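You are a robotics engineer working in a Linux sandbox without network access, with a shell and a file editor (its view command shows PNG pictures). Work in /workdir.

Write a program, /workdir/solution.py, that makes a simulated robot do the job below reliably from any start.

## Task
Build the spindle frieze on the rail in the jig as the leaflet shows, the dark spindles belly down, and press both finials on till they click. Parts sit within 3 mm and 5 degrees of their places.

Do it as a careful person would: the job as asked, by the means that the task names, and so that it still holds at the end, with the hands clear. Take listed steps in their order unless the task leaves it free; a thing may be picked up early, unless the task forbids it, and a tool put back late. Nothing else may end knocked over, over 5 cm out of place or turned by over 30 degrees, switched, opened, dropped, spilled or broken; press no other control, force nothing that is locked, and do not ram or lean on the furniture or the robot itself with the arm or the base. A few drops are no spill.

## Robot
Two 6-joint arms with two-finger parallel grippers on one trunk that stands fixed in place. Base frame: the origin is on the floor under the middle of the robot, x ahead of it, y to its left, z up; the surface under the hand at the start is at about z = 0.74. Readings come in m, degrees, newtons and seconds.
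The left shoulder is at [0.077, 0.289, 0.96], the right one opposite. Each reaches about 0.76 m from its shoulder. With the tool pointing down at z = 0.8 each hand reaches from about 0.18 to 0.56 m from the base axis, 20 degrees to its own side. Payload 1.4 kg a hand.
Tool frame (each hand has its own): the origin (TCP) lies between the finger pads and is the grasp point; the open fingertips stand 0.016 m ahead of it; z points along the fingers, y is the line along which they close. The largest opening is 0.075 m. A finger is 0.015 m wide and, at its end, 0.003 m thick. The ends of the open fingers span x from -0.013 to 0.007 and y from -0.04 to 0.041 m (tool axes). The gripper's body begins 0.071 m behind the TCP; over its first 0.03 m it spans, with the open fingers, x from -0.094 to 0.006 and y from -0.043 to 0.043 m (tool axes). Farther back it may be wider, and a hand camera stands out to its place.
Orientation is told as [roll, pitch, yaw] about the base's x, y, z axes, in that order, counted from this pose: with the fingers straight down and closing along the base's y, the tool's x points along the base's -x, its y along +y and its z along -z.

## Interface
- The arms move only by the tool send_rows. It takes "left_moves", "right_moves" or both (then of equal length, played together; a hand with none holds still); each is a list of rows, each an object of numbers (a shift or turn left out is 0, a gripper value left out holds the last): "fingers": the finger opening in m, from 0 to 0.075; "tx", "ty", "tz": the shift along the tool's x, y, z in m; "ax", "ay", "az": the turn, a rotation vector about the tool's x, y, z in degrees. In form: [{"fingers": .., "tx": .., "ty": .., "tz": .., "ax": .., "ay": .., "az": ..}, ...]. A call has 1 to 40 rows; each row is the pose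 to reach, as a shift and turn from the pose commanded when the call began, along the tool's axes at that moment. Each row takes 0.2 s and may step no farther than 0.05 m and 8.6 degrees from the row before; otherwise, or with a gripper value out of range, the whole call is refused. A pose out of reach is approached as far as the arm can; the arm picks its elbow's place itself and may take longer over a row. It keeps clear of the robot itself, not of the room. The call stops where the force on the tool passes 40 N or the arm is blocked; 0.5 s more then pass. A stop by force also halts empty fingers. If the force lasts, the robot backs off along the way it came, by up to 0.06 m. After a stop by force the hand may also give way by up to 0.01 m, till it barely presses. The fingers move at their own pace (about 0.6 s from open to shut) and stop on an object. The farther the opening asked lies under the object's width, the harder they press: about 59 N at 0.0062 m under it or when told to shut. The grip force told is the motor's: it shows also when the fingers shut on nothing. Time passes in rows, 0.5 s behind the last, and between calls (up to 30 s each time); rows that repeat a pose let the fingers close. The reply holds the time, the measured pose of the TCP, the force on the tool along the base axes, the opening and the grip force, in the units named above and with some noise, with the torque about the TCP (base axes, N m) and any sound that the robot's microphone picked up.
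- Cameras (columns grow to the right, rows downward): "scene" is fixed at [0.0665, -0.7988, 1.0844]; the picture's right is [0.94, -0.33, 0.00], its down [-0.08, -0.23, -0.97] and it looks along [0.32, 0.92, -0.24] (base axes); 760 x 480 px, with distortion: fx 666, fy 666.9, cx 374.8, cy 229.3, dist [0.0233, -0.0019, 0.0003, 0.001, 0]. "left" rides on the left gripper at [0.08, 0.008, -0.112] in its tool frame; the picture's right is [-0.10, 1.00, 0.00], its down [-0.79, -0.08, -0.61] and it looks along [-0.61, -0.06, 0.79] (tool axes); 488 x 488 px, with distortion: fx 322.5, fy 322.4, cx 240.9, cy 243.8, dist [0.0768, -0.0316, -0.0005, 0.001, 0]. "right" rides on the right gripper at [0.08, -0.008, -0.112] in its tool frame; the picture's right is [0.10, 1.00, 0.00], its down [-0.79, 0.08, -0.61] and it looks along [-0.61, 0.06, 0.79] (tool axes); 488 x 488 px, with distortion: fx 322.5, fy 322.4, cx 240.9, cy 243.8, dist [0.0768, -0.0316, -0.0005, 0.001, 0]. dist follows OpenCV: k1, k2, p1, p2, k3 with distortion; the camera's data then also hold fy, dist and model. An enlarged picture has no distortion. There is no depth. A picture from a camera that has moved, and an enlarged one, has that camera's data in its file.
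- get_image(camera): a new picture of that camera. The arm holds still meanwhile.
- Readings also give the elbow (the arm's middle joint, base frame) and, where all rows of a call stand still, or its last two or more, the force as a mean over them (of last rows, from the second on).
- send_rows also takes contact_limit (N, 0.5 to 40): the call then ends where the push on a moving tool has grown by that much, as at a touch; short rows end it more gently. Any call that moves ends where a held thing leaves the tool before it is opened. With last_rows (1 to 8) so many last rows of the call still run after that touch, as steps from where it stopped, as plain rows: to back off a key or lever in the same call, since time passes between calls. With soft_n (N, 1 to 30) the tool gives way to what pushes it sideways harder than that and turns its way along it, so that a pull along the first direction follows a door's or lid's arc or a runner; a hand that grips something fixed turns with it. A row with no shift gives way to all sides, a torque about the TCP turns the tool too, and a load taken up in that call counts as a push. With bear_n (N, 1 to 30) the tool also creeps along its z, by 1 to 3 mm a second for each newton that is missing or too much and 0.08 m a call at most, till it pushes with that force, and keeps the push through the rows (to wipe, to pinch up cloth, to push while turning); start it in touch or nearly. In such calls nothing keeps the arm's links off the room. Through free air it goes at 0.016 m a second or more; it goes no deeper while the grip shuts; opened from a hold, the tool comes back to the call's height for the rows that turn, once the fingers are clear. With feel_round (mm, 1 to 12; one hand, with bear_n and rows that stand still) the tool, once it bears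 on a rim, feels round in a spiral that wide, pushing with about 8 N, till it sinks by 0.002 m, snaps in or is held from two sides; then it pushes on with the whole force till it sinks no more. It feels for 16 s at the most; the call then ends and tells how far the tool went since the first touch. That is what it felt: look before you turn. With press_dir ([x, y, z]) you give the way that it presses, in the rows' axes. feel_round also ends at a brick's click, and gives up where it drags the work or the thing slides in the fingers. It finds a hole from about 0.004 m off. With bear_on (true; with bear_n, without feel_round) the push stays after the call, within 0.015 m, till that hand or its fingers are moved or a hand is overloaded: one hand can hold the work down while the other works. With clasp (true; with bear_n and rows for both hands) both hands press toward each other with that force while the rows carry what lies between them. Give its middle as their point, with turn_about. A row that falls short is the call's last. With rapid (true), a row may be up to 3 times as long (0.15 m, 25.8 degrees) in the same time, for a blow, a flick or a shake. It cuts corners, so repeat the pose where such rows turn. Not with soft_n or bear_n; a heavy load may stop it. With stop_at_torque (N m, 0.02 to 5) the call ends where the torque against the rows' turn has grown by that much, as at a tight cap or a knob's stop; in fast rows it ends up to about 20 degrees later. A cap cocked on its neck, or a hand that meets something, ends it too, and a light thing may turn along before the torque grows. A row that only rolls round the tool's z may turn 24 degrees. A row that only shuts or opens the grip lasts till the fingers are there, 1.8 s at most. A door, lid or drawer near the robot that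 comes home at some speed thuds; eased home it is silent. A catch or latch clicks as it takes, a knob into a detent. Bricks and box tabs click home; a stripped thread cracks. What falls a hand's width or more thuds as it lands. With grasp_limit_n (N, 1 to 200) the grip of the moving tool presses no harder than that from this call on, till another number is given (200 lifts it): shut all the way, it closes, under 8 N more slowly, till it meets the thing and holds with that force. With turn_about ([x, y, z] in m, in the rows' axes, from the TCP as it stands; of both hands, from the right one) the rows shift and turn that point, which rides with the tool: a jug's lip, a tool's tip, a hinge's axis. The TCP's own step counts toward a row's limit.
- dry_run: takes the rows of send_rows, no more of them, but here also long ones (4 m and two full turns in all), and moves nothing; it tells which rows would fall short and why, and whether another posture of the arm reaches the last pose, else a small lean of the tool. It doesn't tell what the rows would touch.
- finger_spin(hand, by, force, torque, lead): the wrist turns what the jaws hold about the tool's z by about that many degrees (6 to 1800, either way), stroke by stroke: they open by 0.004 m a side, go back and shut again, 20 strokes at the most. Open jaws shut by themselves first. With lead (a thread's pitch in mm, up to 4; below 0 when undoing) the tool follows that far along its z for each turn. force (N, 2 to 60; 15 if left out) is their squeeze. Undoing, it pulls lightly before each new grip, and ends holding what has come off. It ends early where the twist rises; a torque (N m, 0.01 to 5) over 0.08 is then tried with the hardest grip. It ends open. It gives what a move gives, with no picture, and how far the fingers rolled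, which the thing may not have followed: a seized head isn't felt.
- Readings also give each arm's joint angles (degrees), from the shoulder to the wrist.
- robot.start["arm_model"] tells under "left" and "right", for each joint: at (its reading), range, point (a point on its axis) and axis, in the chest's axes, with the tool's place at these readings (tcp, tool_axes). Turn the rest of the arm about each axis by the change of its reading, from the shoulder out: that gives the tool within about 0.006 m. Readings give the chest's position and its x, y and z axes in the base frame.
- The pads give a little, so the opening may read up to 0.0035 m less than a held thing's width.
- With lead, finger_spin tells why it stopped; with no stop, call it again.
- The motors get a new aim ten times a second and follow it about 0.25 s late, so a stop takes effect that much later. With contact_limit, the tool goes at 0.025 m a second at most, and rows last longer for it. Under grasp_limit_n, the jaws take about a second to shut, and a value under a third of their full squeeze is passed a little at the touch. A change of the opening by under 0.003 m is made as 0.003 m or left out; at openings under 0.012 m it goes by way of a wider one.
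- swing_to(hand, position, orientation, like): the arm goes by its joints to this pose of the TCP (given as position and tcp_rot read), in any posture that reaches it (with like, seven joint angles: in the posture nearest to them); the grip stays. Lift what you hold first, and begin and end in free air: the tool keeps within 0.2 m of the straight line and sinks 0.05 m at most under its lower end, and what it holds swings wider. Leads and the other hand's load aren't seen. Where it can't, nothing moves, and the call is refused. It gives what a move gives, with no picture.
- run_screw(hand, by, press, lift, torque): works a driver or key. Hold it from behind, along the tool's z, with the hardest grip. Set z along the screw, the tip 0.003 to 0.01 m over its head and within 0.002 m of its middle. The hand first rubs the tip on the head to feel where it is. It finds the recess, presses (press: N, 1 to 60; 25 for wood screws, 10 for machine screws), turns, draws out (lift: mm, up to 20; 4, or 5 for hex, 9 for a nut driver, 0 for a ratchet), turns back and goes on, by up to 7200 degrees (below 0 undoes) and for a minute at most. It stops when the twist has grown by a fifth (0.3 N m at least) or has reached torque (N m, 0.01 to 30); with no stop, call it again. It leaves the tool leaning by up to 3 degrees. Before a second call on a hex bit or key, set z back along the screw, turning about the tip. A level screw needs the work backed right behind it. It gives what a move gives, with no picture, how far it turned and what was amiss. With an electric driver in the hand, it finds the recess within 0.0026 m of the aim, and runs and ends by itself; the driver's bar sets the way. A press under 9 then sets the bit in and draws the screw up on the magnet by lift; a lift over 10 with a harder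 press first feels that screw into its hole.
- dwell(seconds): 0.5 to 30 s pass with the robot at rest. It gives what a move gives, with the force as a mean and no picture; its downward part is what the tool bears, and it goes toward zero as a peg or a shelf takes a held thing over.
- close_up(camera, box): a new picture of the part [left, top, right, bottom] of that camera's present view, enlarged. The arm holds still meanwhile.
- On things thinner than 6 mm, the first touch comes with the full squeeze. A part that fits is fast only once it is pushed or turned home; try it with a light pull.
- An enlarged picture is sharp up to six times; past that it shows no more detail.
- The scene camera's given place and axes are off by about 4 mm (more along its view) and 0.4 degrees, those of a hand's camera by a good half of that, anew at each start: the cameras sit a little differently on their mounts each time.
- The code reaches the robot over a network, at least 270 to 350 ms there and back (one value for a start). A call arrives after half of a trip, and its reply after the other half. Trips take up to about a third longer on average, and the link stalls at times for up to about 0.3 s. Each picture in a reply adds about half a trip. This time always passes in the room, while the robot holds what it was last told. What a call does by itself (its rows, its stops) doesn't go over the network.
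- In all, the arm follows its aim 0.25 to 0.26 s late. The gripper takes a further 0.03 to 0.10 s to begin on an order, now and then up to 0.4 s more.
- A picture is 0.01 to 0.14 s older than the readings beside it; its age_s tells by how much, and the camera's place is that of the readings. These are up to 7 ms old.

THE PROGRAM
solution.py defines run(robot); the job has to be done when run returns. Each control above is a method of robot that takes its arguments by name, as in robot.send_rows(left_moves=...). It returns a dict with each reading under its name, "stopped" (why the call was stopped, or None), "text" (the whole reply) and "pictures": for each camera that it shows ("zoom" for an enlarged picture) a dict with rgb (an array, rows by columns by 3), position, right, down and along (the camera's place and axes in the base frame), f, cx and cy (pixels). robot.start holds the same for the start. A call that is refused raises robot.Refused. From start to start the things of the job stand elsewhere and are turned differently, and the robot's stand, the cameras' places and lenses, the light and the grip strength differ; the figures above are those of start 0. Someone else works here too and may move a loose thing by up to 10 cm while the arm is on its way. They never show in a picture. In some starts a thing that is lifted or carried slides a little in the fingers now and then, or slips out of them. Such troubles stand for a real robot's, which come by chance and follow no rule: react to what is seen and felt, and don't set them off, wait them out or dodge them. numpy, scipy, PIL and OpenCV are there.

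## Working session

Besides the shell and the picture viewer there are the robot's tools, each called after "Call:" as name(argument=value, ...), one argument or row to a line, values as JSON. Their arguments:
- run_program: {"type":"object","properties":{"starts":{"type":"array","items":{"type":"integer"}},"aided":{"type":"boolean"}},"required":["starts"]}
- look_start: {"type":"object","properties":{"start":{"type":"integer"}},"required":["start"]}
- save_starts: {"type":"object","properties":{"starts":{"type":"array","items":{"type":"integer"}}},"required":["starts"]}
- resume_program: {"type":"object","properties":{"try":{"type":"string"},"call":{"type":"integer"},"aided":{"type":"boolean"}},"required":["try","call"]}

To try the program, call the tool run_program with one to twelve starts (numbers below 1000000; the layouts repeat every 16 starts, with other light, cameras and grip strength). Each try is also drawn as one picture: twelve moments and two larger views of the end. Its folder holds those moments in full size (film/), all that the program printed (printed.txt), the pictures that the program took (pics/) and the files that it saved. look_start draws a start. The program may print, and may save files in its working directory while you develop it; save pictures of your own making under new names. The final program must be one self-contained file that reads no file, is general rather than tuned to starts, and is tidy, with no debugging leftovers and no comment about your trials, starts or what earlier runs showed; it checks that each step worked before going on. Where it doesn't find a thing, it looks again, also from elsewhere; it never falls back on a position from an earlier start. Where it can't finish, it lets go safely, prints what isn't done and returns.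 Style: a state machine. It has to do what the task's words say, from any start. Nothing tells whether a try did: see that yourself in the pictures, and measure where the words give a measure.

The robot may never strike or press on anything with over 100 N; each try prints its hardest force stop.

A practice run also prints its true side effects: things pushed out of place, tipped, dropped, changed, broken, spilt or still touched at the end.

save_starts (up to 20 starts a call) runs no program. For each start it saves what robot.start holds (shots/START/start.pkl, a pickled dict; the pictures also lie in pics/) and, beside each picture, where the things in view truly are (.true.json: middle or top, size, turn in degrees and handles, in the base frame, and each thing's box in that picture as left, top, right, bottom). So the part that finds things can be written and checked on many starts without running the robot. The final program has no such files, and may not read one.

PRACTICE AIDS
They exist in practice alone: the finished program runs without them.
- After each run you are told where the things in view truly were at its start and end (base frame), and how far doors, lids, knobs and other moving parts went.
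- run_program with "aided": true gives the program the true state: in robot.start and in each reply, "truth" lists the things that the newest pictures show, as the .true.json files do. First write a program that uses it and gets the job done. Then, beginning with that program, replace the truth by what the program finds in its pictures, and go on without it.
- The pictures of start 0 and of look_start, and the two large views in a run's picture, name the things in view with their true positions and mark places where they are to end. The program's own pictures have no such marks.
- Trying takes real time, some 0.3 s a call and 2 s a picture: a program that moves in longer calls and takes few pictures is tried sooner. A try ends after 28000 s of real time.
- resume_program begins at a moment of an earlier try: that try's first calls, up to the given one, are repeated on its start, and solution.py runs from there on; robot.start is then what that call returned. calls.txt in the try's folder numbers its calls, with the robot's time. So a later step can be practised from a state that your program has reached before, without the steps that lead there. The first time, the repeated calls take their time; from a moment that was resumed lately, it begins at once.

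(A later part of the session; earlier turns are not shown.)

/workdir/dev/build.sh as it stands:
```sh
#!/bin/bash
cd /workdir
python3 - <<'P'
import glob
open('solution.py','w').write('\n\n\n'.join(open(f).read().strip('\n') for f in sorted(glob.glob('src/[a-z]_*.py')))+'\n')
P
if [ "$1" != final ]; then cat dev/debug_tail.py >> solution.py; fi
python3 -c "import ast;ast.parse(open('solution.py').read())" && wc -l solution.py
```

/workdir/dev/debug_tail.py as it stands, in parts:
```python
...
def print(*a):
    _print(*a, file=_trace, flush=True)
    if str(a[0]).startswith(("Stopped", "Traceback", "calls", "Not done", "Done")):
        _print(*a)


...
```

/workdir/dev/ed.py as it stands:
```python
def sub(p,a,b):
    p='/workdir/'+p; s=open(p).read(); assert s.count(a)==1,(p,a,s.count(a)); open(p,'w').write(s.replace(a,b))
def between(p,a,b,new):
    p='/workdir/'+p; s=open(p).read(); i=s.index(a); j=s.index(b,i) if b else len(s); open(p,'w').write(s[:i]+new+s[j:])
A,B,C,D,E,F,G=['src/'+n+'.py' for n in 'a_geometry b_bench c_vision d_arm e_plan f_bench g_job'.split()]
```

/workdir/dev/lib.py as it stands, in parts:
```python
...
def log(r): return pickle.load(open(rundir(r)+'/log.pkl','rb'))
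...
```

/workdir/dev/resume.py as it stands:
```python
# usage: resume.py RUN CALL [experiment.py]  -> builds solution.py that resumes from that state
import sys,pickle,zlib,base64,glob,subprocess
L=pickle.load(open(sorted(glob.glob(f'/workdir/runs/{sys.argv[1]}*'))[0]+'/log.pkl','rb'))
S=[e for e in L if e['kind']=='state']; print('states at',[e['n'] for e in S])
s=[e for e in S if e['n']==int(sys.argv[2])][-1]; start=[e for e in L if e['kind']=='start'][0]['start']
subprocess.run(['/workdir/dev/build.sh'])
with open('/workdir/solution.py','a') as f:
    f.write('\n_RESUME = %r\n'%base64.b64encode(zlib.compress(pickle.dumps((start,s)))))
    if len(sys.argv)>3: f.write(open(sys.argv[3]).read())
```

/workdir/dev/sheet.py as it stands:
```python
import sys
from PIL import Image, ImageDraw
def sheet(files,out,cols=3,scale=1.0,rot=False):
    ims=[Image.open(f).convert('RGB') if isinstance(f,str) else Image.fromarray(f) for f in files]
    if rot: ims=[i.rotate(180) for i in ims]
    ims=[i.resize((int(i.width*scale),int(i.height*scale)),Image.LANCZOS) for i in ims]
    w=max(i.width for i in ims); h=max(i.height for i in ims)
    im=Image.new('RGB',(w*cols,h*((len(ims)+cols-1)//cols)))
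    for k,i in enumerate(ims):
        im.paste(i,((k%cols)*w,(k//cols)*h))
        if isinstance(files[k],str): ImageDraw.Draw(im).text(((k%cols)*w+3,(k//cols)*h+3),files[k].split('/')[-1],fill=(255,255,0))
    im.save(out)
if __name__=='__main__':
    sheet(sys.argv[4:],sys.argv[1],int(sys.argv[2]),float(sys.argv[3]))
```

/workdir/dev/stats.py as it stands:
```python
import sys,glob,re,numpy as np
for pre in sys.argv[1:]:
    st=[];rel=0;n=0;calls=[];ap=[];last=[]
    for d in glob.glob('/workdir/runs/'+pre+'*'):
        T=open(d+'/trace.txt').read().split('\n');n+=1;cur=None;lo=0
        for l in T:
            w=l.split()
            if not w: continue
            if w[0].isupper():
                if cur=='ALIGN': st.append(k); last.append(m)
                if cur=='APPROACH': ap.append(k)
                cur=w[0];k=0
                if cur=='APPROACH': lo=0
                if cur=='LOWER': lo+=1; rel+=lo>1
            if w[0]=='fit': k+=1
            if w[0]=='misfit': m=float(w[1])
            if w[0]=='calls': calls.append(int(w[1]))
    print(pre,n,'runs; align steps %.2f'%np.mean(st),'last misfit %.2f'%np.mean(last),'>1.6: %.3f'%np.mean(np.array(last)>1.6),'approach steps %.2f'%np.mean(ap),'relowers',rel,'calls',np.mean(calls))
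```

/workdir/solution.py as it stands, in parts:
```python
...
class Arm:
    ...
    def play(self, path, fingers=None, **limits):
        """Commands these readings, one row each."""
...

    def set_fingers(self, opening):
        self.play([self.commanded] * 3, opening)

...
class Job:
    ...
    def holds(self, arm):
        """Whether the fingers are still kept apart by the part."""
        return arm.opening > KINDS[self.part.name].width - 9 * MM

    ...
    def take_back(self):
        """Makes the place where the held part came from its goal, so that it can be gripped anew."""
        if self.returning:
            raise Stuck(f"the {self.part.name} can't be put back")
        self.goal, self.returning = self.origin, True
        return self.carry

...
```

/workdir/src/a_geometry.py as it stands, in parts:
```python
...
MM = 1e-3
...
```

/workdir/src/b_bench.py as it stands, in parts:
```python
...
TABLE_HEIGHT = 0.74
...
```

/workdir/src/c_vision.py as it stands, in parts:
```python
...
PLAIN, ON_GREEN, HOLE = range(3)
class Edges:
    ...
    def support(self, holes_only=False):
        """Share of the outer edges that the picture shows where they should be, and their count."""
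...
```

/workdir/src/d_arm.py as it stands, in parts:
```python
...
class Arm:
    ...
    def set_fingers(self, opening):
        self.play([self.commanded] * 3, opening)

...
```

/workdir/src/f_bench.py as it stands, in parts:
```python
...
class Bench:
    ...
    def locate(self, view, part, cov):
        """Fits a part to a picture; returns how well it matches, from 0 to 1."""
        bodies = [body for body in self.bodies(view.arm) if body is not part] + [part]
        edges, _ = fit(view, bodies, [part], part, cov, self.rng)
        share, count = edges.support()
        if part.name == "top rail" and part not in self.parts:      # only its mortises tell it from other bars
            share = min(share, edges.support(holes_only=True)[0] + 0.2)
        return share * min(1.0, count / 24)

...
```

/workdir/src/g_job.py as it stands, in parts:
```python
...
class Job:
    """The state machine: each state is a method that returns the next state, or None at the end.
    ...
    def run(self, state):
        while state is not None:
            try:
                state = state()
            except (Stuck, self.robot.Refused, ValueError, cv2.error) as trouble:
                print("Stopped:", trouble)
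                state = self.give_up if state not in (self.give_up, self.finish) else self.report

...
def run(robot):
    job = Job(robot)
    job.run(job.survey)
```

Call:
run_program(
  starts=[72,73,74,75,76,77,78,79,80,81,82,83],
  aided=true,
)

```text
start 72: the program ran to its end; ended at 647 s after 318 calls; force stops 0; side effects: none; picture: runs/020_start72/film.png
truly, at the start (base frame, m): top rail middle [0.317, 0.104, 0.751], turned -85.0 degrees; ball spindle middle [0.395, 0.365, 0.81], turned -90.0 degrees; vase spindle middle [0.34, 0.365, 0.81], turned -90.0 degrees; ball spindle middle [0.45, 0.365, 0.81], turned -90.0 degrees; vase spindle middle [0.505, 0.365, 0.81], turned -90.0 degrees; ball spindle middle [0.56, 0.365, 0.81], turned -90.0 degrees; end post middle [0.485, -0.175, 0.82], turned -90.0 degrees; end post middle [0.55, -0.175, 0.82], turned -90.0 degrees; acorn finial middle [0.366, -0.179, 0.778], turned -100.0 degrees; acorn finial middle [0.44, -0.172, 0.778], turned -96.0 degrees; brass lever middle [0.338, -0.415, 0.755], turned -90.0 degrees; steel lever middle [0.395, -0.415, 0.755], turned -90.0 degrees; copper lever middle [0.451, -0.415, 0.755], turned -90.0 degrees; cross screwdriver middle [0.33, -0.635, 0.755], turned 90.0 degrees; dead bolt middle [0.525, -0.394, 0.748], turned -90.0 degrees; latch bolt middle [0.585, -0.4, 0.747], turned -90.0 degrees
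truly, at the end (base frame, m): top rail middle [0.46, 0.095, 0.885], turned -90.0 degrees; ball spindle middle [0.46, -0.009, 0.824], turned -150.0 degrees; vase spindle middle [0.46, 0.043, 0.824], turned -150.0 degrees; ball spindle middle [0.461, 0.095, 0.824], turned -135.0 degrees; vase spindle middle [0.46, 0.147, 0.824], turned -120.0 degrees; ball spindle middle [0.46, 0.199, 0.824], turned -105.0 degrees; end post middle [0.46, 0.251, 0.834], turned 90.0 degrees; end post middle [0.46, -0.061, 0.834], turned 0.0 degrees; acorn finial middle [0.46, 0.251, 0.915], turned -52.0 degrees; acorn finial middle [0.46, -0.061, 0.915], turned -80.0 degrees; brass lever middle [0.338, -0.415, 0.755], turned -90.0 degrees; steel lever middle [0.395, -0.415, 0.755], turned -90.0 degrees; copper lever middle [0.451, -0.415, 0.755], turned -90.0 degrees; dead bolt middle [0.525, -0.394, 0.748], turned -90.0 degrees; cross screwdriver middle [0.33, -0.635, 0.755], turned 90.0 degrees; latch bolt middle [0.585, -0.4, 0.747], turned -90.0 degrees
Done: the frieze is built.
calls 318 real 788 cpu 116

start 73: the program ran to its end; ended at 595 s after 318 calls; force stops 0; side effects: none; picture: runs/020_start73/film.png
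truly, at the start (base frame, m): top rail middle [0.236, -0.009, 0.751], turned -88.0 degrees; ball spindle middle [0.295, 0.215, 0.81], turned -90.0 degrees; vase spindle middle [0.24, 0.215, 0.81], turned -90.0 degrees; ball spindle middle [0.35, 0.215, 0.81], turned -90.0 degrees; vase spindle middle [0.405, 0.215, 0.81], turned -90.0 degrees; ball spindle middle [0.46, 0.215, 0.81], turned -90.0 degrees; end post middle [0.385, -0.325, 0.82], turned -90.0 degrees; end post middle [0.45, -0.325, 0.82], turned -90.0 degrees; acorn finial middle [0.244, -0.315, 0.778], turned -89.0 degrees; acorn finial middle [0.343, -0.337, 0.778], turned -90.0 degrees; bottom rail middle [0.36, -0.055, 0.763], turned -90.0 degrees; leaflet middle [0.686, -0.161, 0.873], turned -85.0 degrees; dead bolt middle [0.425, -0.544, 0.748], turned -90.0 degrees; latch bolt middle [0.485, -0.55, 0.747], turned -90.0 degrees
truly, at the end (base frame, m): top rail middle [0.36, -0.055, 0.885], turned -90.0 degrees; ball spindle middle [0.36, -0.16, 0.824], turned -120.0 degrees; vase spindle middle [0.36, -0.108, 0.824], turned -90.0 degrees; ball spindle middle [0.36, -0.056, 0.824], turned -120.0 degrees; vase spindle middle [0.36, -0.003, 0.824], turned -120.0 degrees; ball spindle middle [0.359, 0.049, 0.824], turned -135.0 degrees; end post middle [0.36, 0.1, 0.834], turned 0.0 degrees; end post middle [0.36, -0.212, 0.834], turned 0.0 degrees; acorn finial middle [0.36, 0.101, 0.915], turned 42.0 degrees; acorn finial middle [0.36, -0.212, 0.915], turned -58.0 degrees; steel lever middle [0.295, -0.565, 0.755], turned -90.0 degrees; copper lever middle [0.351, -0.565, 0.755], turned -90.0 degrees; dead bolt middle [0.425, -0.544, 0.748], turned -90.0 degrees; latch bolt middle [0.485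, -0.55, 0.747], turned -90.0 degrees; bottom rail middle [0.36, -0.055, 0.763], turned -90.0 degrees
truly, parts that move: lift brake lever turns from 0 (shut) to 25 (open) degrees: -0 at the start, -0 to -0 on the way, -0 at the end; lift crank wheel turns from 0 (shut) to 2880 (open) degrees: -0 at the start, -0 to -0 on the way, -0 at the end
Done: the frieze is built.
calls 318 real 756 cpu 123

start 74: the program ran to its end; ended at 554 s after 290 calls; force stops 0; side effects: none; picture: runs/020_start74/film.png
truly, at the start (base frame, m): top rail middle [0.259, 0.0, 0.751], turned 99.0 degrees; ball spindle middle [0.295, 0.265, 0.81], turned -90.0 degrees; vase spindle middle [0.24, 0.265, 0.81], turned -90.0 degrees; ball spindle middle [0.35, 0.265, 0.81], turned -90.0 degrees; vase spindle middle [0.405, 0.265, 0.81], turned -90.0 degrees; ball spindle middle [0.46, 0.265, 0.81], turned -90.0 degrees; end post middle [0.385, -0.275, 0.82], turned -90.0 degrees; end post middle [0.45, -0.275, 0.82], turned -90.0 degrees; acorn finial middle [0.259, -0.275, 0.778], turned -89.0 degrees; acorn finial middle [0.336, -0.266, 0.778], turned -83.0 degrees; bottom rail middle [0.36, -0.005, 0.763], turned -90.0 degrees; dead bolt middle [0.425, -0.494, 0.748], turned -90.0 degrees; steel lever middle [0.295, -0.515, 0.755], turned -90.0 degrees; copper lever middle [0.351, -0.515, 0.755], turned -90.0 degrees; leaflet middle [0.548, 0.006, 0.873], turned -84.0 degrees; brass lever middle [0.238, -0.515, 0.755], turned -90.0 degrees
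truly, at the end (base frame, m): top rail middle [0.36, -0.005, 0.885], turned 90.0 degrees; ball spindle middle [0.36, -0.109, 0.824], turned -135.0 degrees; vase spindle middle [0.36, -0.057, 0.824], turned -165.0 degrees; ball spindle middle [0.36, -0.005, 0.824], turned -135.0 degrees; vase spindle middle [0.36, 0.046, 0.824], turned -135.0 degrees; ball spindle middle [0.36, 0.099, 0.824], turned -120.0 degrees; end post middle [0.36, 0.151, 0.834], turned 0.0 degrees; end post middle [0.36, -0.161, 0.834], turned 0.0 degrees; acorn finial middle [0.36, 0.151, 0.915], turned -45.0 degrees; acorn finial middle [0.36, -0.161, 0.915], turned -52.0 degrees; steel lever middle [0.295, -0.515, 0.755], turned -90.0 degrees; brass lever middle [0.238, -0.515, 0.755], turned -90.0 degrees; copper lever middle [0.351, -0.515, 0.755], turned -90.0 degrees; dead bolt middle [0.425, -0.494, 0.748], turned -90.0 degrees; latch bolt middle [0.485, -0.5, 0.747], turned -90.0 degrees; bottom rail middle [0.36, -0.005, 0.763], turned -90.0 degrees
truly, parts that move: lift crank wheel turns from 0 (shut) to 2880 (open) degrees: -0 at the start, -0 to -0 on the way, -0 at the end
Done: the frieze is built.
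calls 290 real 685 cpu 107

start 75: the program ran to its end; ended at 630 s after 324 calls; force stops 0; side effects: none; picture: runs/020_start75/film.png
truly, at the start (base frame, m): top rail middle [0.232, 0.073, 0.751], turned -79.0 degrees; ball spindle middle [0.295, 0.365, 0.81], turned -90.0 degrees; vase spindle middle [0.24, 0.365, 0.81], turned -90.0 degrees; ball spindle middle [0.35, 0.365, 0.81], turned -90.0 degrees; vase spindle middle [0.405, 0.365, 0.81], turned -90.0 degrees; ball spindle middle [0.46, 0.365, 0.81], turned -90.0 degrees; end post middle [0.385, -0.175, 0.82], turned -90.0 degrees; end post middle [0.45, -0.175, 0.82], turned -90.0 degrees; acorn finial middle [0.255, -0.171, 0.778], turned -98.0 degrees; acorn finial middle [0.33, -0.183, 0.778], turned -85.0 degrees; bottom rail middle [0.36, 0.095, 0.763], turned -90.0 degrees; lift crank wheel middle [0.23, 0.81, 1.017], turned to -0.0 degrees (shut 0.0, open 2880.0); lift brake lever middle [0.409, 0.865, 0.805], turned to -0.0 degrees (shut 0.0, open 25.0); leaflet middle [0.696, 0.051, 0.873], turned -84.0 degrees
truly, at the end (base frame, m): top rail middle [0.36, 0.095, 0.885], turned -90.0 degrees; ball spindle middle [0.36, -0.009, 0.824], turned -150.0 degrees; vase spindle middle [0.36, 0.043, 0.824], turned -120.0 degrees; ball spindle middle [0.359, 0.094, 0.824], turned -135.0 degrees; vase spindle middle [0.36, 0.147, 0.824], turned -135.0 degrees; ball spindle middle [0.36, 0.199, 0.824], turned -105.0 degrees; end post middle [0.36, 0.25, 0.834], turned 0.0 degrees; end post middle [0.36, -0.061, 0.834], turned 0.0 degrees; acorn finial middle [0.36, -0.061, 0.915], turned -68.0 degrees; acorn finial middle [0.36, 0.251, 0.915], turned -39.0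 degrees; steel lever middle [0.295, -0.415, 0.755], turned -90.0 degrees; brass lever middle [0.238, -0.415, 0.755], turned -90.0 degrees; copper lever middle [0.351, -0.415, 0.755], turned -90.0 degrees; dead bolt middle [0.425, -0.394, 0.748], turned -90.0 degrees; latch bolt middle [0.485, -0.4, 0.747], turned -90.0 degrees; bottom rail middle [0.36, 0.095, 0.763], turned -90.0 degrees
truly, parts that move: lift crank wheel turns from 0 (shut) to 2880 (open) degrees: -0 at the start, -0 to -0 on the way, -0 at the end; lift brake lever turns from 0 (shut) to 25 (open) degrees: -0 at the start, -0 to -0 on the way, -0 at the end
Done: the frieze is built.
calls 324 real 819 cpu 126

start 76: the program ran to its end; ended at 671 s after 347 calls; force stops 0; side effects: none; picture: runs/020_start76/film.png
truly, at the start (base frame, m): top rail middle [0.277, 0.127, 0.751], turned -85.0 degrees; ball spindle middle [0.345, 0.365, 0.81], turned -90.0 degrees; vase spindle middle [0.29, 0.365, 0.81], turned -90.0 degrees; ball spindle middle [0.4, 0.365, 0.81], turned -90.0 degrees; vase spindle middle [0.455, 0.365, 0.81], turned -90.0 degrees; ball spindle middle [0.51, 0.365, 0.81], turned -90.0 degrees; end post middle [0.435, -0.175, 0.82], turned -90.0 degrees; end post middle [0.5, -0.175, 0.82], turned -90.0 degrees; acorn finial middle [0.321, -0.168, 0.778], turned -102.0 degrees; acorn finial middle [0.37, -0.17, 0.778], turned -81.0 degrees; bottom rail middle [0.41, 0.095, 0.763], turned -90.0 degrees; leaflet middle [0.691, 0.19, 0.873], turned -94.0 degrees; brass lever middle [0.288, -0.415, 0.755], turned -90.0 degrees; steel lever middle [0.345, -0.415, 0.755], turned -90.0 degrees; dead bolt middle [0.475, -0.394, 0.748], turned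 -90.0 degrees
truly, at the end (base frame, m): top rail middle [0.41, 0.095, 0.885], turned -90.0 degrees; ball spindle middle [0.41, -0.009, 0.824], turned -150.0 degrees; vase spindle middle [0.41, 0.043, 0.824], turned -150.0 degrees; ball spindle middle [0.41, 0.095, 0.824], turned -136.0 degrees; vase spindle middle [0.41, 0.147, 0.824], turned -121.0 degrees; ball spindle middle [0.41, 0.199, 0.824], turned -106.0 degrees; end post middle [0.41, 0.251, 0.834], turned -1.0 degrees; end post middle [0.41, -0.061, 0.834], turned 0.0 degrees; acorn finial middle [0.41, 0.251, 0.915], turned -40.0 degrees; acorn finial middle [0.41, -0.061, 0.915], turned -68.0 degrees; brass lever middle [0.288, -0.415, 0.755], turned -90.0 degrees; steel lever middle [0.345, -0.415, 0.755], turned -90.0 degrees; copper lever middle [0.401, -0.415, 0.755], turned -90.0 degrees; dead bolt middle [0.475, -0.394, 0.748], turned -90.0 degrees; latch bolt middle [0.535, -0.4, 0.747], turned -90.0 degrees; bottom rail middle [0.41, 0.095, 0.763], turned -90.0 degrees
Done: the frieze is built.
calls 347 real 831 cpu 126

start 77: the program ran to its end; ended at 626 s after 340 calls; force stops 0; side effects: none; picture: runs/020_start77/film.png
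truly, at the start (base frame, m): top rail middle [0.333, -0.147, 0.751], turned -104.0 degrees; ball spindle middle [0.395, 0.165, 0.81], turned -90.0 degrees; vase spindle middle [0.34, 0.165, 0.81], turned -90.0 degrees; ball spindle middle [0.45, 0.165, 0.81], turned -90.0 degrees; vase spindle middle [0.505, 0.165, 0.81], turned -90.0 degrees; ball spindle middle [0.56, 0.165, 0.81], turned -90.0 degrees; end post middle [0.485, -0.375, 0.82], turned -90.0 degrees; end post middle [0.55, -0.375, 0.82], turned -90.0 degrees; acorn finial middle [0.341, -0.386, 0.778], turned -88.0 degrees; acorn finial middle [0.394, -0.374, 0.778], turned -84.0 degrees; lift crank wheel middle [0.33, 0.61, 1.017], turned to -0.0 degrees (shut 0.0, open 2880.0); brass lever middle [0.338, -0.615, 0.755], turned -90.0 degrees; steel lever middle [0.395, -0.615, 0.755], turned -90.0 degrees; copper lever middle [0.451, -0.615, 0.755], turned -90.0 degrees; lift brake lever middle [0.509, 0.665, 0.805], turned to -0.0 degrees (shut 0.0, open 25.0); dead bolt middle [0.525, -0.594, 0.748], turned -90.0 degrees
truly, at the end (base frame, m): top rail middle [0.46, -0.105, 0.885], turned -90.0 degrees; ball spindle middle [0.46, -0.209, 0.824], turned -149.0 degrees; vase spindle middle [0.46, -0.157, 0.824], turned -135.0 degrees; ball spindle middle [0.461, -0.105, 0.824], turned -120.0 degrees; vase spindle middle [0.46, -0.053, 0.824], turned -119.0 degrees; ball spindle middle [0.46, -0.001, 0.824], turned -120.0 degrees; end post middle [0.461, 0.051, 0.834], turned 0.0 degrees; end post middle [0.46, -0.261, 0.834], turned 0.0 degrees; acorn finial middle [0.461, 0.051, 0.915], turned -27.0 degrees; acorn finial middle [0.46, -0.261, 0.915], turned -70.0 degrees; lift crank wheel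 middle [0.33, 0.61, 1.017], turned to -0.0 degrees (shut 0.0, open 2880.0); brass lever middle [0.338, -0.615, 0.755], turned -90.0 degrees; steel lever middle [0.395, -0.615, 0.755], turned -90.0 degrees; bottom rail middle [0.46, -0.105, 0.763], turned -90.0 degrees; copper lever middle [0.451, -0.615, 0.755], turned -90.0 degrees; dead bolt middle [0.525, -0.594, 0.748], turned -90.0 degrees
truly, parts that move: lift crank wheel turns from 0 (shut) to 2880 (open) degrees: -0 at the start, -0 to -0 on the way, -0 at the end; lift brake lever turns from 0 (shut) to 25 (open) degrees: -0 at the start, -0 to -0 on the way, -0 at the end
Done: the frieze is built.
calls 340 real 818 cpu 125

start 78: the program ran to its end; ended at 636 s after 339 calls; force stops 0; side effects: none; picture: runs/020_start78/film.png
truly, at the start (base frame, m): top rail middle [0.372, 0.031, 0.751], turned -92.0 degrees; ball spindle middle [0.445, 0.315, 0.81], turned -90.0 degrees; vase spindle middle [0.39, 0.315, 0.81], turned -90.0 degrees; ball spindle middle [0.5, 0.315, 0.81], turned -90.0 degrees; vase spindle middle [0.555, 0.315, 0.81], turned -90.0 degrees; ball spindle middle [0.61, 0.315, 0.81], turned -90.0 degrees; end post middle [0.535, -0.225, 0.82], turned -90.0 degrees; end post middle [0.6, -0.225, 0.82], turned -90.0 degrees; acorn finial middle [0.42, -0.217, 0.778], turned -93.0 degrees; acorn finial middle [0.479, -0.228, 0.778], turned -87.0 degrees; lift crank wheel middle [0.38, 0.76, 1.017], turned to -0.0 degrees (shut 0.0, open 2880.0); bottom rail middle [0.51, 0.045, 0.763], turned -90.0 degrees
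truly, at the end (base frame, m): top rail middle [0.509, 0.045, 0.885], turned -90.0 degrees; ball spindle middle [0.509, -0.059, 0.824], turned -135.0 degrees; vase spindle middle [0.509, -0.007, 0.824], turned -135.0 degrees; ball spindle middle [0.51, 0.045, 0.824], turned -120.0 degrees; vase spindle middle [0.51, 0.096, 0.824], turned -105.0 degrees; ball spindle middle [0.51, 0.149, 0.824], turned -106.0 degrees; end post middle [0.51, 0.201, 0.834], turned 0.0 degrees; end post middle [0.509, -0.111, 0.834], turned 0.0 degrees; acorn finial middle [0.51, 0.201, 0.915], turned -46.0 degrees; acorn finial middle [0.509, -0.111, 0.915], turned -76.0 degrees; brass lever middle [0.388, -0.465, 0.755], turned -90.0 degrees; steel lever middle [0.445, -0.465, 0.755], turned -90.0 degrees; copper lever middle [0.501, -0.465, 0.755], turned -90.0 degrees; dead bolt middle [0.575, -0.444, 0.748], turned -90.0 degrees; lift crank wheel middle [0.38, 0.76, 1.017], turned to -0.0 degrees (shut 0.0, open 2880.0); cross screwdriver middle [0.38, -0.685, 0.755], turned 90.0 degrees
truly, parts that move: lift crank wheel turns from 0 (shut) to 2880 (open) degrees: -0 at the start, -0 to -0 on the way, -0 at the end
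Done: the frieze is built.
calls 339 real 765 cpu 118

start 79: the program ran to its end; ended at 598 s after 319 calls; force stops 0; side effects: none; picture: runs/020_start79/film.png
truly, at the start (base frame, m): top rail middle [0.379, -0.025, 0.751], turned -98.0 degrees; ball spindle middle [0.445, 0.265, 0.81], turned -90.0 degrees; vase spindle middle [0.39, 0.265, 0.81], turned -90.0 degrees; ball spindle middle [0.5, 0.265, 0.81], turned -90.0 degrees; vase spindle middle [0.555, 0.265, 0.81], turned -90.0 degrees; ball spindle middle [0.61, 0.265, 0.81], turned -90.0 degrees; end post middle [0.535, -0.275, 0.82], turned -90.0 degrees; end post middle [0.6, -0.275, 0.82], turned -90.0 degrees; acorn finial middle [0.401, -0.27, 0.778], turned -85.0 degrees; acorn finial middle [0.489, -0.267, 0.778], turned -90.0 degrees; lift crank wheel middle [0.38, 0.71, 1.017], turned to -0.0 degrees (shut 0.0, open 2880.0); brass lever middle [0.388, -0.515, 0.755], turned -90.0 degrees; steel lever middle [0.445, -0.515, 0.755], turned -90.0 degrees; copper lever middle [0.501, -0.515, 0.755], turned -90.0 degrees; cross screwdriver middle [0.38, -0.735, 0.755], turned 90.0 degrees; dead bolt middle [0.575, -0.494, 0.748], turned -90.0 degrees
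truly, at the end (base frame, m): top rail middle [0.51, -0.005, 0.885], turned -90.0 degrees; ball spindle middle [0.51, -0.109, 0.824], turned -135.0 degrees; vase spindle middle [0.51, -0.057, 0.824], turned -149.0 degrees; ball spindle middle [0.51, -0.005, 0.824], turned -120.0 degrees; vase spindle middle [0.51, 0.047, 0.824], turned -105.0 degrees; ball spindle middle [0.51, 0.099, 0.824], turned -120.0 degrees; end post middle [0.51, 0.151, 0.834], turned -90.0 degrees; end post middle [0.51, -0.161, 0.834], turned 0.0 degrees; acorn finial middle [0.51, 0.151, 0.915], turned -39.0 degrees; acorn finial middle [0.51, -0.161, 0.915], turned -75.0 degrees; brass lever middle [0.388, -0.515, 0.755], turned -90.0 degrees; steel lever middle [0.445, -0.515, 0.755], turned -90.0 degrees; lift crank wheel middle [0.38, 0.71, 1.017], turned to -0.0 degrees (shut 0.0, open 2880.0); copper lever middle [0.501, -0.515, 0.755], turned -90.0 degrees; dead bolt middle [0.575, -0.494, 0.748], turned -90.0 degrees
truly, parts that move: lift crank wheel turns from 0 (shut) to 2880 (open) degrees: -0 at the start, -0 to -0 on the way, -0 at the end
Done: the frieze is built.
calls 319 real 806 cpu 115

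start 80: the program ran to its end; ended at 599 s after 316 calls; force stops 0; side effects: none; picture: runs/020_start80/film.png
truly, at the start (base frame, m): top rail middle [0.291, 0.031, 0.751], turned 96.0 degrees; ball spindle middle [0.345, 0.265, 0.81], turned -90.0 degrees; vase spindle middle [0.29, 0.265, 0.81], turned -90.0 degrees; ball spindle middle [0.4, 0.265, 0.81], turned -90.0 degrees; vase spindle middle [0.455, 0.265, 0.81], turned -90.0 degrees; end post middle [0.435, -0.275, 0.82], turned -90.0 degrees; end post middle [0.5, -0.275, 0.82], turned -90.0 degrees; acorn finial middle [0.309, -0.281, 0.778], turned -87.0 degrees; acorn finial middle [0.38, -0.269, 0.778], turned -103.0 degrees; bottom rail middle [0.41, -0.005, 0.763], turned -90.0 degrees; leaflet middle [0.666, -0.064, 0.873], turned -88.0 degrees; lift brake lever middle [0.459, 0.765, 0.805], turned to -0.0 degrees (shut 0.0, open 25.0); dead bolt middle [0.475, -0.494, 0.748], turned -90.0 degrees; steel lever middle [0.345, -0.515, 0.755], turned -90.0 degrees; copper lever middle [0.401, -0.515, 0.755], turned -90.0 degrees
truly, at the end (base frame, m): top rail middle [0.41, -0.005, 0.885], turned 90.0 degrees; ball spindle middle [0.41, -0.109, 0.824], turned -120.0 degrees; vase spindle middle [0.41, -0.057, 0.824], turned -120.0 degrees; ball spindle middle [0.41, -0.005, 0.824], turned -135.0 degrees; vase spindle middle [0.41, 0.047, 0.824], turned -135.0 degrees; ball spindle middle [0.41, 0.099, 0.824], turned -120.0 degrees; end post middle [0.41, 0.151, 0.834], turned 0.0 degrees; end post middle [0.41, -0.161, 0.834], turned 0.0 degrees; acorn finial middle [0.41, 0.151, 0.915], turned -54.0 degrees; acorn finial middle [0.41, -0.161, 0.915], turned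 -94.0 degrees; brass lever middle [0.288, -0.515, 0.755], turned -90.0 degrees; steel lever middle [0.345, -0.515, 0.755], turned -90.0 degrees; copper lever middle [0.401, -0.515, 0.755], turned -90.0 degrees; dead bolt middle [0.475, -0.494, 0.748], turned -90.0 degrees; latch bolt middle [0.535, -0.5, 0.747], turned -90.0 degrees
truly, parts that move: lift brake lever turns from 0 (shut) to 25 (open) degrees: -0 at the start, -0 to -0 on the way, -0 at the end; lift crank wheel turns from 0 (shut) to 2880 (open) degrees: -0 at the start, -0 to -0 on the way, -0 at the end
Done: the frieze is built.
calls 316 real 768 cpu 119

start 81: the program ran to its end; ended at 610 s after 325 calls; force stops 0; side effects: none; picture: runs/020_start81/film.png
truly, at the start (base frame, m): top rail middle [0.357, -0.05, 0.751], turned 89.0 degrees; ball spindle middle [0.395, 0.265, 0.81], turned -90.0 degrees; vase spindle middle [0.34, 0.265, 0.81], turned -90.0 degrees; ball spindle middle [0.45, 0.265, 0.81], turned -90.0 degrees; vase spindle middle [0.505, 0.265, 0.81], turned -90.0 degrees; ball spindle middle [0.56, 0.265, 0.81], turned -90.0 degrees; end post middle [0.485, -0.275, 0.82], turned -90.0 degrees; end post middle [0.55, -0.275, 0.82], turned -90.0 degrees; acorn finial middle [0.347, -0.28, 0.778], turned -102.0 degrees; acorn finial middle [0.414, -0.281, 0.778], turned -87.0 degrees; bottom rail middle [0.46, -0.005, 0.763], turned -90.0 degrees
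truly, at the end (base frame, m): top rail middle [0.46, -0.005, 0.885], turned 90.0 degrees; ball spindle middle [0.46, -0.108, 0.824], turned -135.0 degrees; vase spindle middle [0.46, -0.056, 0.824], turned -135.0 degrees; ball spindle middle [0.459, -0.005, 0.824], turned -135.0 degrees; vase spindle middle [0.46, 0.047, 0.824], turned -120.0 degrees; ball spindle middle [0.46, 0.099, 0.824], turned -120.0 degrees; end post middle [0.46, 0.151, 0.834], turned -90.0 degrees; end post middle [0.46, -0.161, 0.834], turned 1.0 degrees; acorn finial middle [0.46, 0.151, 0.915], turned -101.0 degrees; acorn finial middle [0.46, -0.161, 0.915], turned -68.0 degrees; brass lever middle [0.338, -0.515, 0.755], turned -90.0 degrees; steel lever middle [0.395, -0.515, 0.755], turned -90.0 degrees; copper lever middle [0.451, -0.515, 0.755], turned -90.0 degrees; lift crank wheel middle [0.33, 0.71, 1.017], turned to -0.0 degrees (shut 0.0, open 2880.0); dead bolt middle [0.525, -0.494, 0.748], turned -90.0 degrees; latch bolt middle [0.585, -0.5, 0.747], turned -90.0 degrees
truly, parts that move: lift crank wheel turns from 0 (shut) to 2880 (open) degrees: -0 at the start, -0 to -0 on the way, -0 at the end
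Done: the frieze is built.
calls 325 real 766 cpu 118

start 82: the program ran to its end; ended at 655 s after 345 calls; force stops 0; side effects: none; picture: runs/020_start82/film.png
truly, at the start (base frame, m): top rail middle [0.394, -0.03, 0.751], turned -100.0 degrees; ball spindle middle [0.445, 0.215, 0.81], turned -90.0 degrees; vase spindle middle [0.39, 0.215, 0.81], turned -90.0 degrees; ball spindle middle [0.5, 0.215, 0.81], turned -90.0 degrees; vase spindle middle [0.555, 0.215, 0.81], turned -90.0 degrees; ball spindle middle [0.61, 0.215, 0.81], turned -90.0 degrees; end post middle [0.535, -0.325, 0.82], turned -90.0 degrees; end post middle [0.6, -0.325, 0.82], turned -90.0 degrees; acorn finial middle [0.409, -0.324, 0.778], turned -113.0 degrees; acorn finial middle [0.488, -0.333, 0.778], turned -84.0 degrees; lift crank wheel middle [0.38, 0.66, 1.017], turned to -0.0 degrees (shut 0.0, open 2880.0); bottom rail middle [0.51, -0.055, 0.763], turned -90.0 degrees; lift brake lever middle [0.559, 0.715, 0.805], turned to -0.0 degrees (shut 0.0, open 25.0)
truly, at the end (base frame, m): top rail middle [0.51, -0.055, 0.885], turned -90.0 degrees; ball spindle middle [0.51, -0.159, 0.824], turned -120.0 degrees; vase spindle middle [0.51, -0.107, 0.824], turned -135.0 degrees; ball spindle middle [0.51, -0.056, 0.824], turned -105.0 degrees; vase spindle middle [0.51, -0.004, 0.824], turned -90.0 degrees; ball spindle middle [0.51, 0.048, 0.824], turned -105.0 degrees; end post middle [0.51, 0.1, 0.834], turned -89.0 degrees; end post middle [0.51, -0.211, 0.834], turned -90.0 degrees; acorn finial middle [0.51, 0.1, 0.915], turned -69.0 degrees; acorn finial middle [0.51, -0.211, 0.915], turned -69.0 degrees; lift crank wheel middle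 [0.38, 0.66, 1.017], turned to -0.0 degrees (shut 0.0, open 2880.0); brass lever middle [0.388, -0.565, 0.755], turned -90.0 degrees; steel lever middle [0.445, -0.565, 0.755], turned -90.0 degrees; copper lever middle [0.501, -0.565, 0.755], turned -90.0 degrees; dead bolt middle [0.575, -0.544, 0.748], turned -90.0 degrees
truly, parts that move: lift crank wheel turns from 0 (shut) to 2880 (open) degrees: -0 at the start, -0 to -0 on the way, -0 at the end; lift brake lever turns from 0 (shut) to 25 (open) degrees: -0 at the start, -0 to -0 on the way, -0 at the end
Done: the frieze is built.
calls 345 real 800 cpu 127

start 83: the program ran to its end; ended at 635 s after 346 calls; force stops 0; side effects: none; picture: runs/020_start83/film.png
truly, at the start (base frame, m): top rail middle [0.425, -0.03, 0.751], turned 82.0 degrees; ball spindle middle [0.445, 0.215, 0.81], turned -90.0 degrees; vase spindle middle [0.39, 0.215, 0.81], turned -90.0 degrees; ball spindle middle [0.5, 0.215, 0.81], turned -90.0 degrees; vase spindle middle [0.555, 0.215, 0.81], turned -90.0 degrees; ball spindle middle [0.61, 0.215, 0.81], turned -90.0 degrees; end post middle [0.535, -0.325, 0.82], turned -90.0 degrees; end post middle [0.6, -0.325, 0.82], turned -90.0 degrees; acorn finial middle [0.422, -0.333, 0.778], turned -87.0 degrees; acorn finial middle [0.491, -0.329, 0.778], turned -84.0 degrees; bottom rail middle [0.51, -0.055, 0.763], turned -90.0 degrees
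truly, at the end (base frame, m): top rail middle [0.51, -0.055, 0.885], turned 90.0 degrees; ball spindle middle [0.511, -0.159, 0.824], turned -120.0 degrees; vase spindle middle [0.511, -0.108, 0.824], turned -135.0 degrees; ball spindle middle [0.511, -0.055, 0.824], turned -120.0 degrees; vase spindle middle [0.51, -0.003, 0.824], turned -90.0 degrees; ball spindle middle [0.511, 0.049, 0.824], turned -105.0 degrees; end post middle [0.511, 0.1, 0.834], turned -90.0 degrees; end post middle [0.51, -0.212, 0.834], turned -90.0 degrees; acorn finial middle [0.511, 0.1, 0.915], turned -32.0 degrees; acorn finial middle [0.51, -0.212, 0.915], turned -68.0 degrees; brass lever middle [0.388, -0.565, 0.755], turned -90.0 degrees; steel lever middle [0.445, -0.565, 0.755], turned -90.0 degrees; copper lever middle [0.501, -0.565, 0.755], turned -90.0 degrees; dead bolt middle [0.575, -0.544, 0.748], turned -90.0 degrees
truly, parts that move: lift crank wheel turns from 0 (shut) to 2880 (open) degrees: -0 at the start, -0 to -0 on the way, -0 at the end
Done: the frieze is built.
calls 346 real 790 cpu 126
```

```bash
cd /workdir && python3 dev/odd.py 020; python3 dev/stats.py 020
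```

```text
020_start72 DONE ['calls 318 real 788 cpu 116'] approaches 13 unplaced 0 
     jump@185 post [-0.9, 1.5, -5.3, 1.1, 0.6]
020_start73 DONE ['calls 318 real 756 cpu 123'] approaches 12 unplaced 0
020_start74 DONE ['calls 290 real 685 cpu 107'] approaches 12 unplaced 0
020_start75 DONE ['calls 324 real 819 cpu 126'] approaches 13 unplaced 0 
     HUNT@195 
     HUNT@272
020_start76 DONE ['calls 347 real 831 cpu 126'] approaches 13 unplaced 0 
     jump@78 ball [5.1, -2.4, 0.2, -1.5, -3.1] 
     HUNT@224
020_start77 DONE ['calls 340 real 818 cpu 125'] approaches 13 unplaced 0 
     jump@103 vase [7.1, 1.4, -0.4, 0.5, -3.8] 
     jump@155 post [-0.6, 0.8, -3.7, 0.8, 0.4] 
     jump@175 post [-2.1, -0.8, -22.1, -0.4, 0.7] 
     TAKE_BACK@175(post -156 | right 15 -0) 
     HUNT@297
020_start78 DONE ['calls 339 real 765 cpu 118'] approaches 13 unplaced 0
020_start79 DONE ['calls 319 real 806 cpu 115'] approaches 12 unplaced 0
020_start80 DONE ['calls 316 real 768 cpu 119'] approaches 12 unplaced 0
020_start81 DONE ['calls 325 real 766 cpu 118'] approaches 12 unplaced 0 
     jump@100 vase [4.6, -4.9, -0.6, -2.4, -2.3]
020_start82 DONE ['calls 345 real 800 cpu 127'] approaches 13 unplaced 0
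020_start83 DONE ['calls 346 real 790 cpu 126'] approaches 13 unplaced 0 
     jump@162 vase [4.3, -1.2, 0.0, -0.7, -2.4]
020 12 runs; align steps 3.76 last misfit 0.83 >1.6: 0.016 approach steps 3.17 relowers 0 calls 327.25
```

```bash
cd /workdir && cat > dev/t44.py <<'E'
from lib import *
for r in sorted(glob.glob('/workdir/runs/020*')+glob.glob('/workdir/runs/017*')):
    L=log(os.path.basename(r)); out=[]
    for e in L:
        if e['kind']=='locate' and e['name']=='top rail' and e['T'][2,3]<.745 and e['n']>60 and not e['held']:
            uv,k,ok=e['edges']; h=k==HOLE; out.append(f"{e['n']}:{h.sum()}/{ok[h].mean() if h.any() else 0:.1f}")
    print(r[-11:],*out)
E
python3 dev/t44.py
```

```text
017_start60 205:19/1.0 207:0/0.0
017_start61 206:10/1.0 208:0/0.0 210:0/0.0
017_start62 225:16/1.0 227:0/0.0 229:0/0.0 231:0/0.0
017_start63 211:15/1.0 213:0/0.0 215:0/0.0
017_start64 195:20/1.0 197:0/0.0 199:0/0.0
017_start65 184:19/1.0 186:0/0.0 188:0/0.0
017_start66 224:16/1.0 226:0/0.0 228:0/0.0 230:0/0.0
017_start67 200:16/1.0 202:0/0.0 204:0/0.0 206:0/0.0
017_start68 196:17/1.0 196:17/1.0 198:15/1.0 200:0/0.0 202:0/0.0 204:0/0.0
017_start69 221:20/1.0 223:0/0.0
017_start70 201:17/1.0 203:0/0.0
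017_start71 235:18/1.0 237:0/0.0 239:0/0.0
020_start72 201:12/1.0 203:0/0.0 205:0/0.0
020_start73 195:19/1.0 197:0/0.0 199:0/0.0 201:0/0.0 203:0/0.0
020_start74 176:13/1.0 178:0/0.0 180:0/0.0
020_start75 197:19/1.0 197:19/1.0 199:0/0.0 201:0/0.0 203:0/0.0 205:0/0.0
020_start76 227:28/0.1 227:28/0.1 229:29/0.1 229:29/0.1 232:36/1.0 232:36/1.0 235:20/1.0 237:0/0.0
020_start77 222:19/1.0 224:0/0.0 226:0/0.0
020_start78 213:16/1.0 215:0/0.0 217:0/0.0
020_start79 184:15/1.0 186:0/0.0 188:0/0.0 190:0/0.0 192:0/0.0
020_start80 192:19/1.0 194:0/0.0 196:0/0.0 198:0/0.0
020_start81 195:17/1.0 197:0/0.0 199:0/0.0 201:0/0.0 203:0/0.0
020_start82 213:15/1.0 215:0/0.0 217:0/0.0
020_start83 220:16/1.0 222:0/0.0 224:0/0.0
```

```bash
cd /workdir/dev && python3 - <<'E'
from ed import *
sub(F,'''        if part.name == "top rail" and part not in self.parts:      # only its mortises tell it from other bars
            share = min(share, edges.support(holes_only=True)[0] + 0.2)
''','''        if part.name == "top rail" and part.T[2, 3] < TABLE_HEIGHT + 5 * MM:
            holes, shown = edges.support(holes_only=True)       # its mortises tell how it lies lengthwise
            if shown >= 8 or part not in self.parts:
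                share = min(share, holes + 0.2)
''')
E
cd /workdir; cat > dev/x11.py <<'E'

def _experiment(job):
    inner, state = Job.follow, dict(n=0)

    def follow(self, touching=False):
        if self.part.name == "top rail":
            state["n"] += 1
            if state["n"] == WHEN:
                print("   SLIP")
                self.arm.set_fingers(0.042)
                self.arm.set_fingers(0)
        return inner(self, touching)
    Job.follow = follow
    for seat in job.seats[-2:]:
        job.seats.remove(seat)
    job.run(job.choose)
E
(echo "WHEN = 1"; cat dev/x11.py) > dev/x.py; python3 dev/resume.py 020_start81 0 2>&1 | head -1;  python3 dev/resume.py 020_start82 0 2>&1 | head -1; grep -h "APPROACH.*top rail" runs/020_start8[12]/trace.txt
```

```text
states at [18, 39, 63, 87, 109, 133, 164, 188, 193, 235, 263, 281, 302, 319, 324]
states at [16, 39, 64, 87, 109, 136, 157, 181, 205, 210, 251, 281, 298, 323, 339, 344]
APPROACH 193 top rail at +0 mm along the rail | left tilt 25 heading -91
APPROACH 210 top rail at +0 mm along the rail | right tilt 35 heading 80
```

```bash
cd /workdir; python3 dev/resume.py 020_start81 193 dev/x.py
```

```text
1779 solution.py
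states at [18, 39, 63, 87, 109, 133, 164, 188, 193, 235, 263, 281, 302, 319, 324]
```

Call:
resume_program(
  try="020_start81",
  call=193,
  aided=true,
)

```text
start 81: the program ran to its end; ended at 434 s after 30 calls; force stops 0; side effects: none; picture: runs/021_start81/film.png
truly, at the start (base frame, m): top rail middle [0.357, -0.05, 0.751], turned 89.0 degrees; ball spindle middle [0.395, 0.265, 0.81], turned -90.0 degrees; vase spindle middle [0.34, 0.265, 0.81], turned -90.0 degrees; ball spindle middle [0.45, 0.265, 0.81], turned -90.0 degrees; vase spindle middle [0.505, 0.265, 0.81], turned -90.0 degrees; ball spindle middle [0.56, 0.265, 0.81], turned -90.0 degrees; end post middle [0.485, -0.275, 0.82], turned -90.0 degrees; end post middle [0.55, -0.275, 0.82], turned -90.0 degrees; acorn finial middle [0.347, -0.28, 0.778], turned -102.0 degrees; acorn finial middle [0.414, -0.281, 0.778], turned -87.0 degrees; bottom rail middle [0.46, -0.005, 0.763], turned -90.0 degrees
truly, at the end (base frame, m): top rail middle [0.46, -0.004, 0.885], turned 90.0 degrees; ball spindle middle [0.46, -0.108, 0.824], turned -135.0 degrees; vase spindle middle [0.459, -0.056, 0.824], turned -135.0 degrees; ball spindle middle [0.46, -0.004, 0.824], turned -135.0 degrees; vase spindle middle [0.46, 0.047, 0.824], turned -120.0 degrees; ball spindle middle [0.46, 0.099, 0.824], turned -120.0 degrees; end post middle [0.46, 0.151, 0.834], turned -90.0 degrees; end post middle [0.46, -0.161, 0.834], turned 0.0 degrees; acorn finial middle [0.347, -0.28, 0.778], turned -102.0 degrees; acorn finial middle [0.414, -0.281, 0.778], turned -87.0 degrees; brass lever middle [0.338, -0.515, 0.755], turned -90.0 degrees; steel lever middle [0.395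, -0.515, 0.755], turned -90.0 degrees; copper lever middle [0.451, -0.515, 0.755], turned -90.0 degrees; lift crank wheel middle [0.33, 0.71, 1.017], turned to -0.0 degrees (shut 0.0, open 2880.0); dead bolt middle [0.525, -0.494, 0.748], turned -90.0 degrees; latch bolt middle [0.585, -0.5, 0.747], turned -90.0 degrees
truly, parts that move: lift crank wheel turns from 0 (shut) to 2880 (open) degrees: -0 at the start, -0 to -0 on the way, -0 at the end
Done: the frieze is built.
calls 223 real 39 cpu 12
```

```bash
cd /workdir; cut -c1-150 $(ls -d runs/021*)/trace.txt | head -70
```

```text
CHOOSE 193 
APPROACH 193 top rail at +0 mm along the rail | left tilt 25 heading -91
    fit 195 l top rail [0.99] moved [-0.1 -0.   0.4 -0.1  0.  -0. ] err [-0.3  0.1  0.4]
    fit 197 l top rail [1.0] moved [-0.2  0.1  0.3 -0.1  0.   0.1] err [-0.4  0.1  0.7]
    fit 199 l top rail [1.0] moved [0.1 0.  0.2 0.  0.  0. ] err [-0.4  0.2  0.9]
CLOSE 199 
LIFT 200 width 35.6
    fit 202 l top rail [0.95, 0.94] moved [-0.2  0.  -0.1  0.  -0.  -0. ] err [0.2 0.8 0.7]
CARRY 202 
ALIGN 203 
   SLIP
    fit 208 r top rail [0.59, 0.53] moved [ 0.4  2.5  2.  -0.5 -0.7 -0.5] err [-0.7  1.6 47.6]
      misfit 3.3 up 11.2 lean 1.3
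DROPPED 209 
CHECK 211 
    fit 214 l top rail [0.97, 0.97] moved [ -0.2   0.9 -40.5   0.2   0.7   0. ] err [ 0.2 -1.1 -0.3]
      misfit 0.7 up -0.6 lean 0.5
    fit 217 r top rail [0.97, 0.98] moved [ 0.   0.6 -0.6  0.1 -0.1  0.2] err [ 0.2 -0.6 -0.9]
      misfit 0.5 up -1.0 lean 0.4
CHOOSE 217 
INSPECT 217 
    fit 219 r ball spindle [0.96, 0.96] moved [-0.2  0.2  0.   0.   0.1  0. ] err [-0.1 -0.8  0. ]
      misfit 0.3 up 0.0 lean 0.1
    fit 219 r ball spindle [0.94, 0.94] moved [-0.1  0.  -0.  -0.2 -0.2 -0. ] err [-0.3 -0.8 -0. ]
      misfit 0.1 up -0.0 lean 0.3
    fit 219 r ball spindle [0.95, 0.86] moved [-0.2  0.1  0.1  0.1 -0.   0. ] err [-0.2  0.   0.1]
      misfit 0.2 up 0.1 lean 0.1
    fit 219 r vase spindle [0.96, 0.94] moved [-0.1  0.2 -0.2 -0.   0.1 -0. ] err [ 1.  -0.7 -0.2]
      misfit 0.3 up -0.2 lean 0.1
    fit 219 r vase spindle [0.97, 0.94] moved [ 0.1  0.2 -0.   0.  -0.1 -0. ] err [-0.   0.2 -0. ]
      misfit 0.2 up -0.0 lean 0.1
    fit 219 r post [0.77, 0.77] moved [ 0.   0.2  0.7 -0.1  0.1 -0.1] err [0.1 0.2 0.7]
      misfit 0.2 up 0.7 lean 0.2
    fit 219 r post [0.92, 0.94] moved [ 0.3  0.  -0.4 -0.1  0.2  0.2] err [ 0.5  0.1 -0.4]
      misfit 0.2 up -0.4 lean 0.3
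    fit 219 r top rail [0.96, 0.96] moved [-0.   0.  -0.1  0.   0.4 -0. ] err [ 0.  -1.  -0.1]
      misfit 0.1 up -0.1 lean 0.4
CHOOSE 222 
FINISH 222 
Done: the frieze is built.
calls 223 real 39 cpu 12
```

```bash
cd /workdir/dev && python3 - <<'E'
from ed import *
sub(G,'''        if self.returning:
            raise Stuck''','''        self.arm.set_fingers(0)
        if not self.holds(self.arm):
            return self.dropped
        if self.returning:
            raise Stuck''')
E
cd /workdir; dev/build.sh final; awk 'length > 120 {print FILENAME": "FNR": "length}' solution.py; grep -n "open(\|pickle\|truth\|print(" solution.py; python3 - <<'E'
import ast,re
src=open('/workdir/solution.py').read(); t=ast.parse(src)
names=[n.name for n in ast.walk(t) if isinstance(n,(ast.FunctionDef,ast.ClassDef))]
names+=[x.id for n in t.body if isinstance(n,ast.Assign) for tt in n.targets for x in ast.walk(tt) if isinstance(x,ast.Name)]
print('unused:',[n for n in set(names) if len(re.findall(r'\b'+n+r'\b',src))<2])
attrs={n.attr for n in ast.walk(t) if isinstance(n,ast.Attribute) and isinstance(n.ctx,ast.Store)}
loads={n.attr for n in ast.walk(t) if isinstance(n,ast.Attribute) and isinstance(n.ctx,ast.Load)}
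print('stored only:',attrs-loads)
for f in ast.walk(t):
    if isinstance(f,ast.FunctionDef):
        st={n.id for n in ast.walk(f) if isinstance(n,ast.Name) and isinstance(n.ctx,ast.Store)}|{a.arg for a in f.args.args}
        ld={n.id for n in ast.walk(f) if isinstance(n,ast.Name) and isinstance(n.ctx,ast.Load)}
        if st-ld-{'_','self'}: print(f.name,st-ld-{'_','self'})
E
md5sum solution.py
```

```text
1600 solution.py
1142:                print("Stopped:", trouble)
1595:        print("Not done: " + "; ".join(open_seats) if open_seats else "Done: the frieze is built.")
unused: ['__str__', '__len__']
stored only: set()
2262933428d7d6c1b4e19f0c1933e148  solution.py
```

```bash
cd /workdir/dev && python3 - <<'E'
from ed import *
sub(G,'''        self.arm.set_fingers(0)
        if not self.holds(self.arm):
''','''        self.arm.hold_still()
        if not self.holds(self.arm):
''')
sub(D,'''    def set_fingers(self, opening):
''','''    def hold_still(self):
        """Fetches fresh readings."""
        self.play([self.commanded])

    def set_fingers(self, opening):
''')
E
cd /workdir; dev/build.sh final; md5sum solution.py; cp solution.py solution_final_v1.py.txt; tail -12 solution.py
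```

```text
1604 solution.py
de955916528cb4cbfa664a35a9f74c45  solution.py
        return self.report

    def report(self):
        """Tells what isn't done."""
        open_seats = [f"{seat} (no click was heard)" if seat.silent else str(seat)
                      for seat in self.seats if seat.silent or not seat.done]
        print("Not done: " + "; ".join(open_seats) if open_seats else "Done: the frieze is built.")


def run(robot):
    job = Job(robot)
    job.run(job.survey)
```

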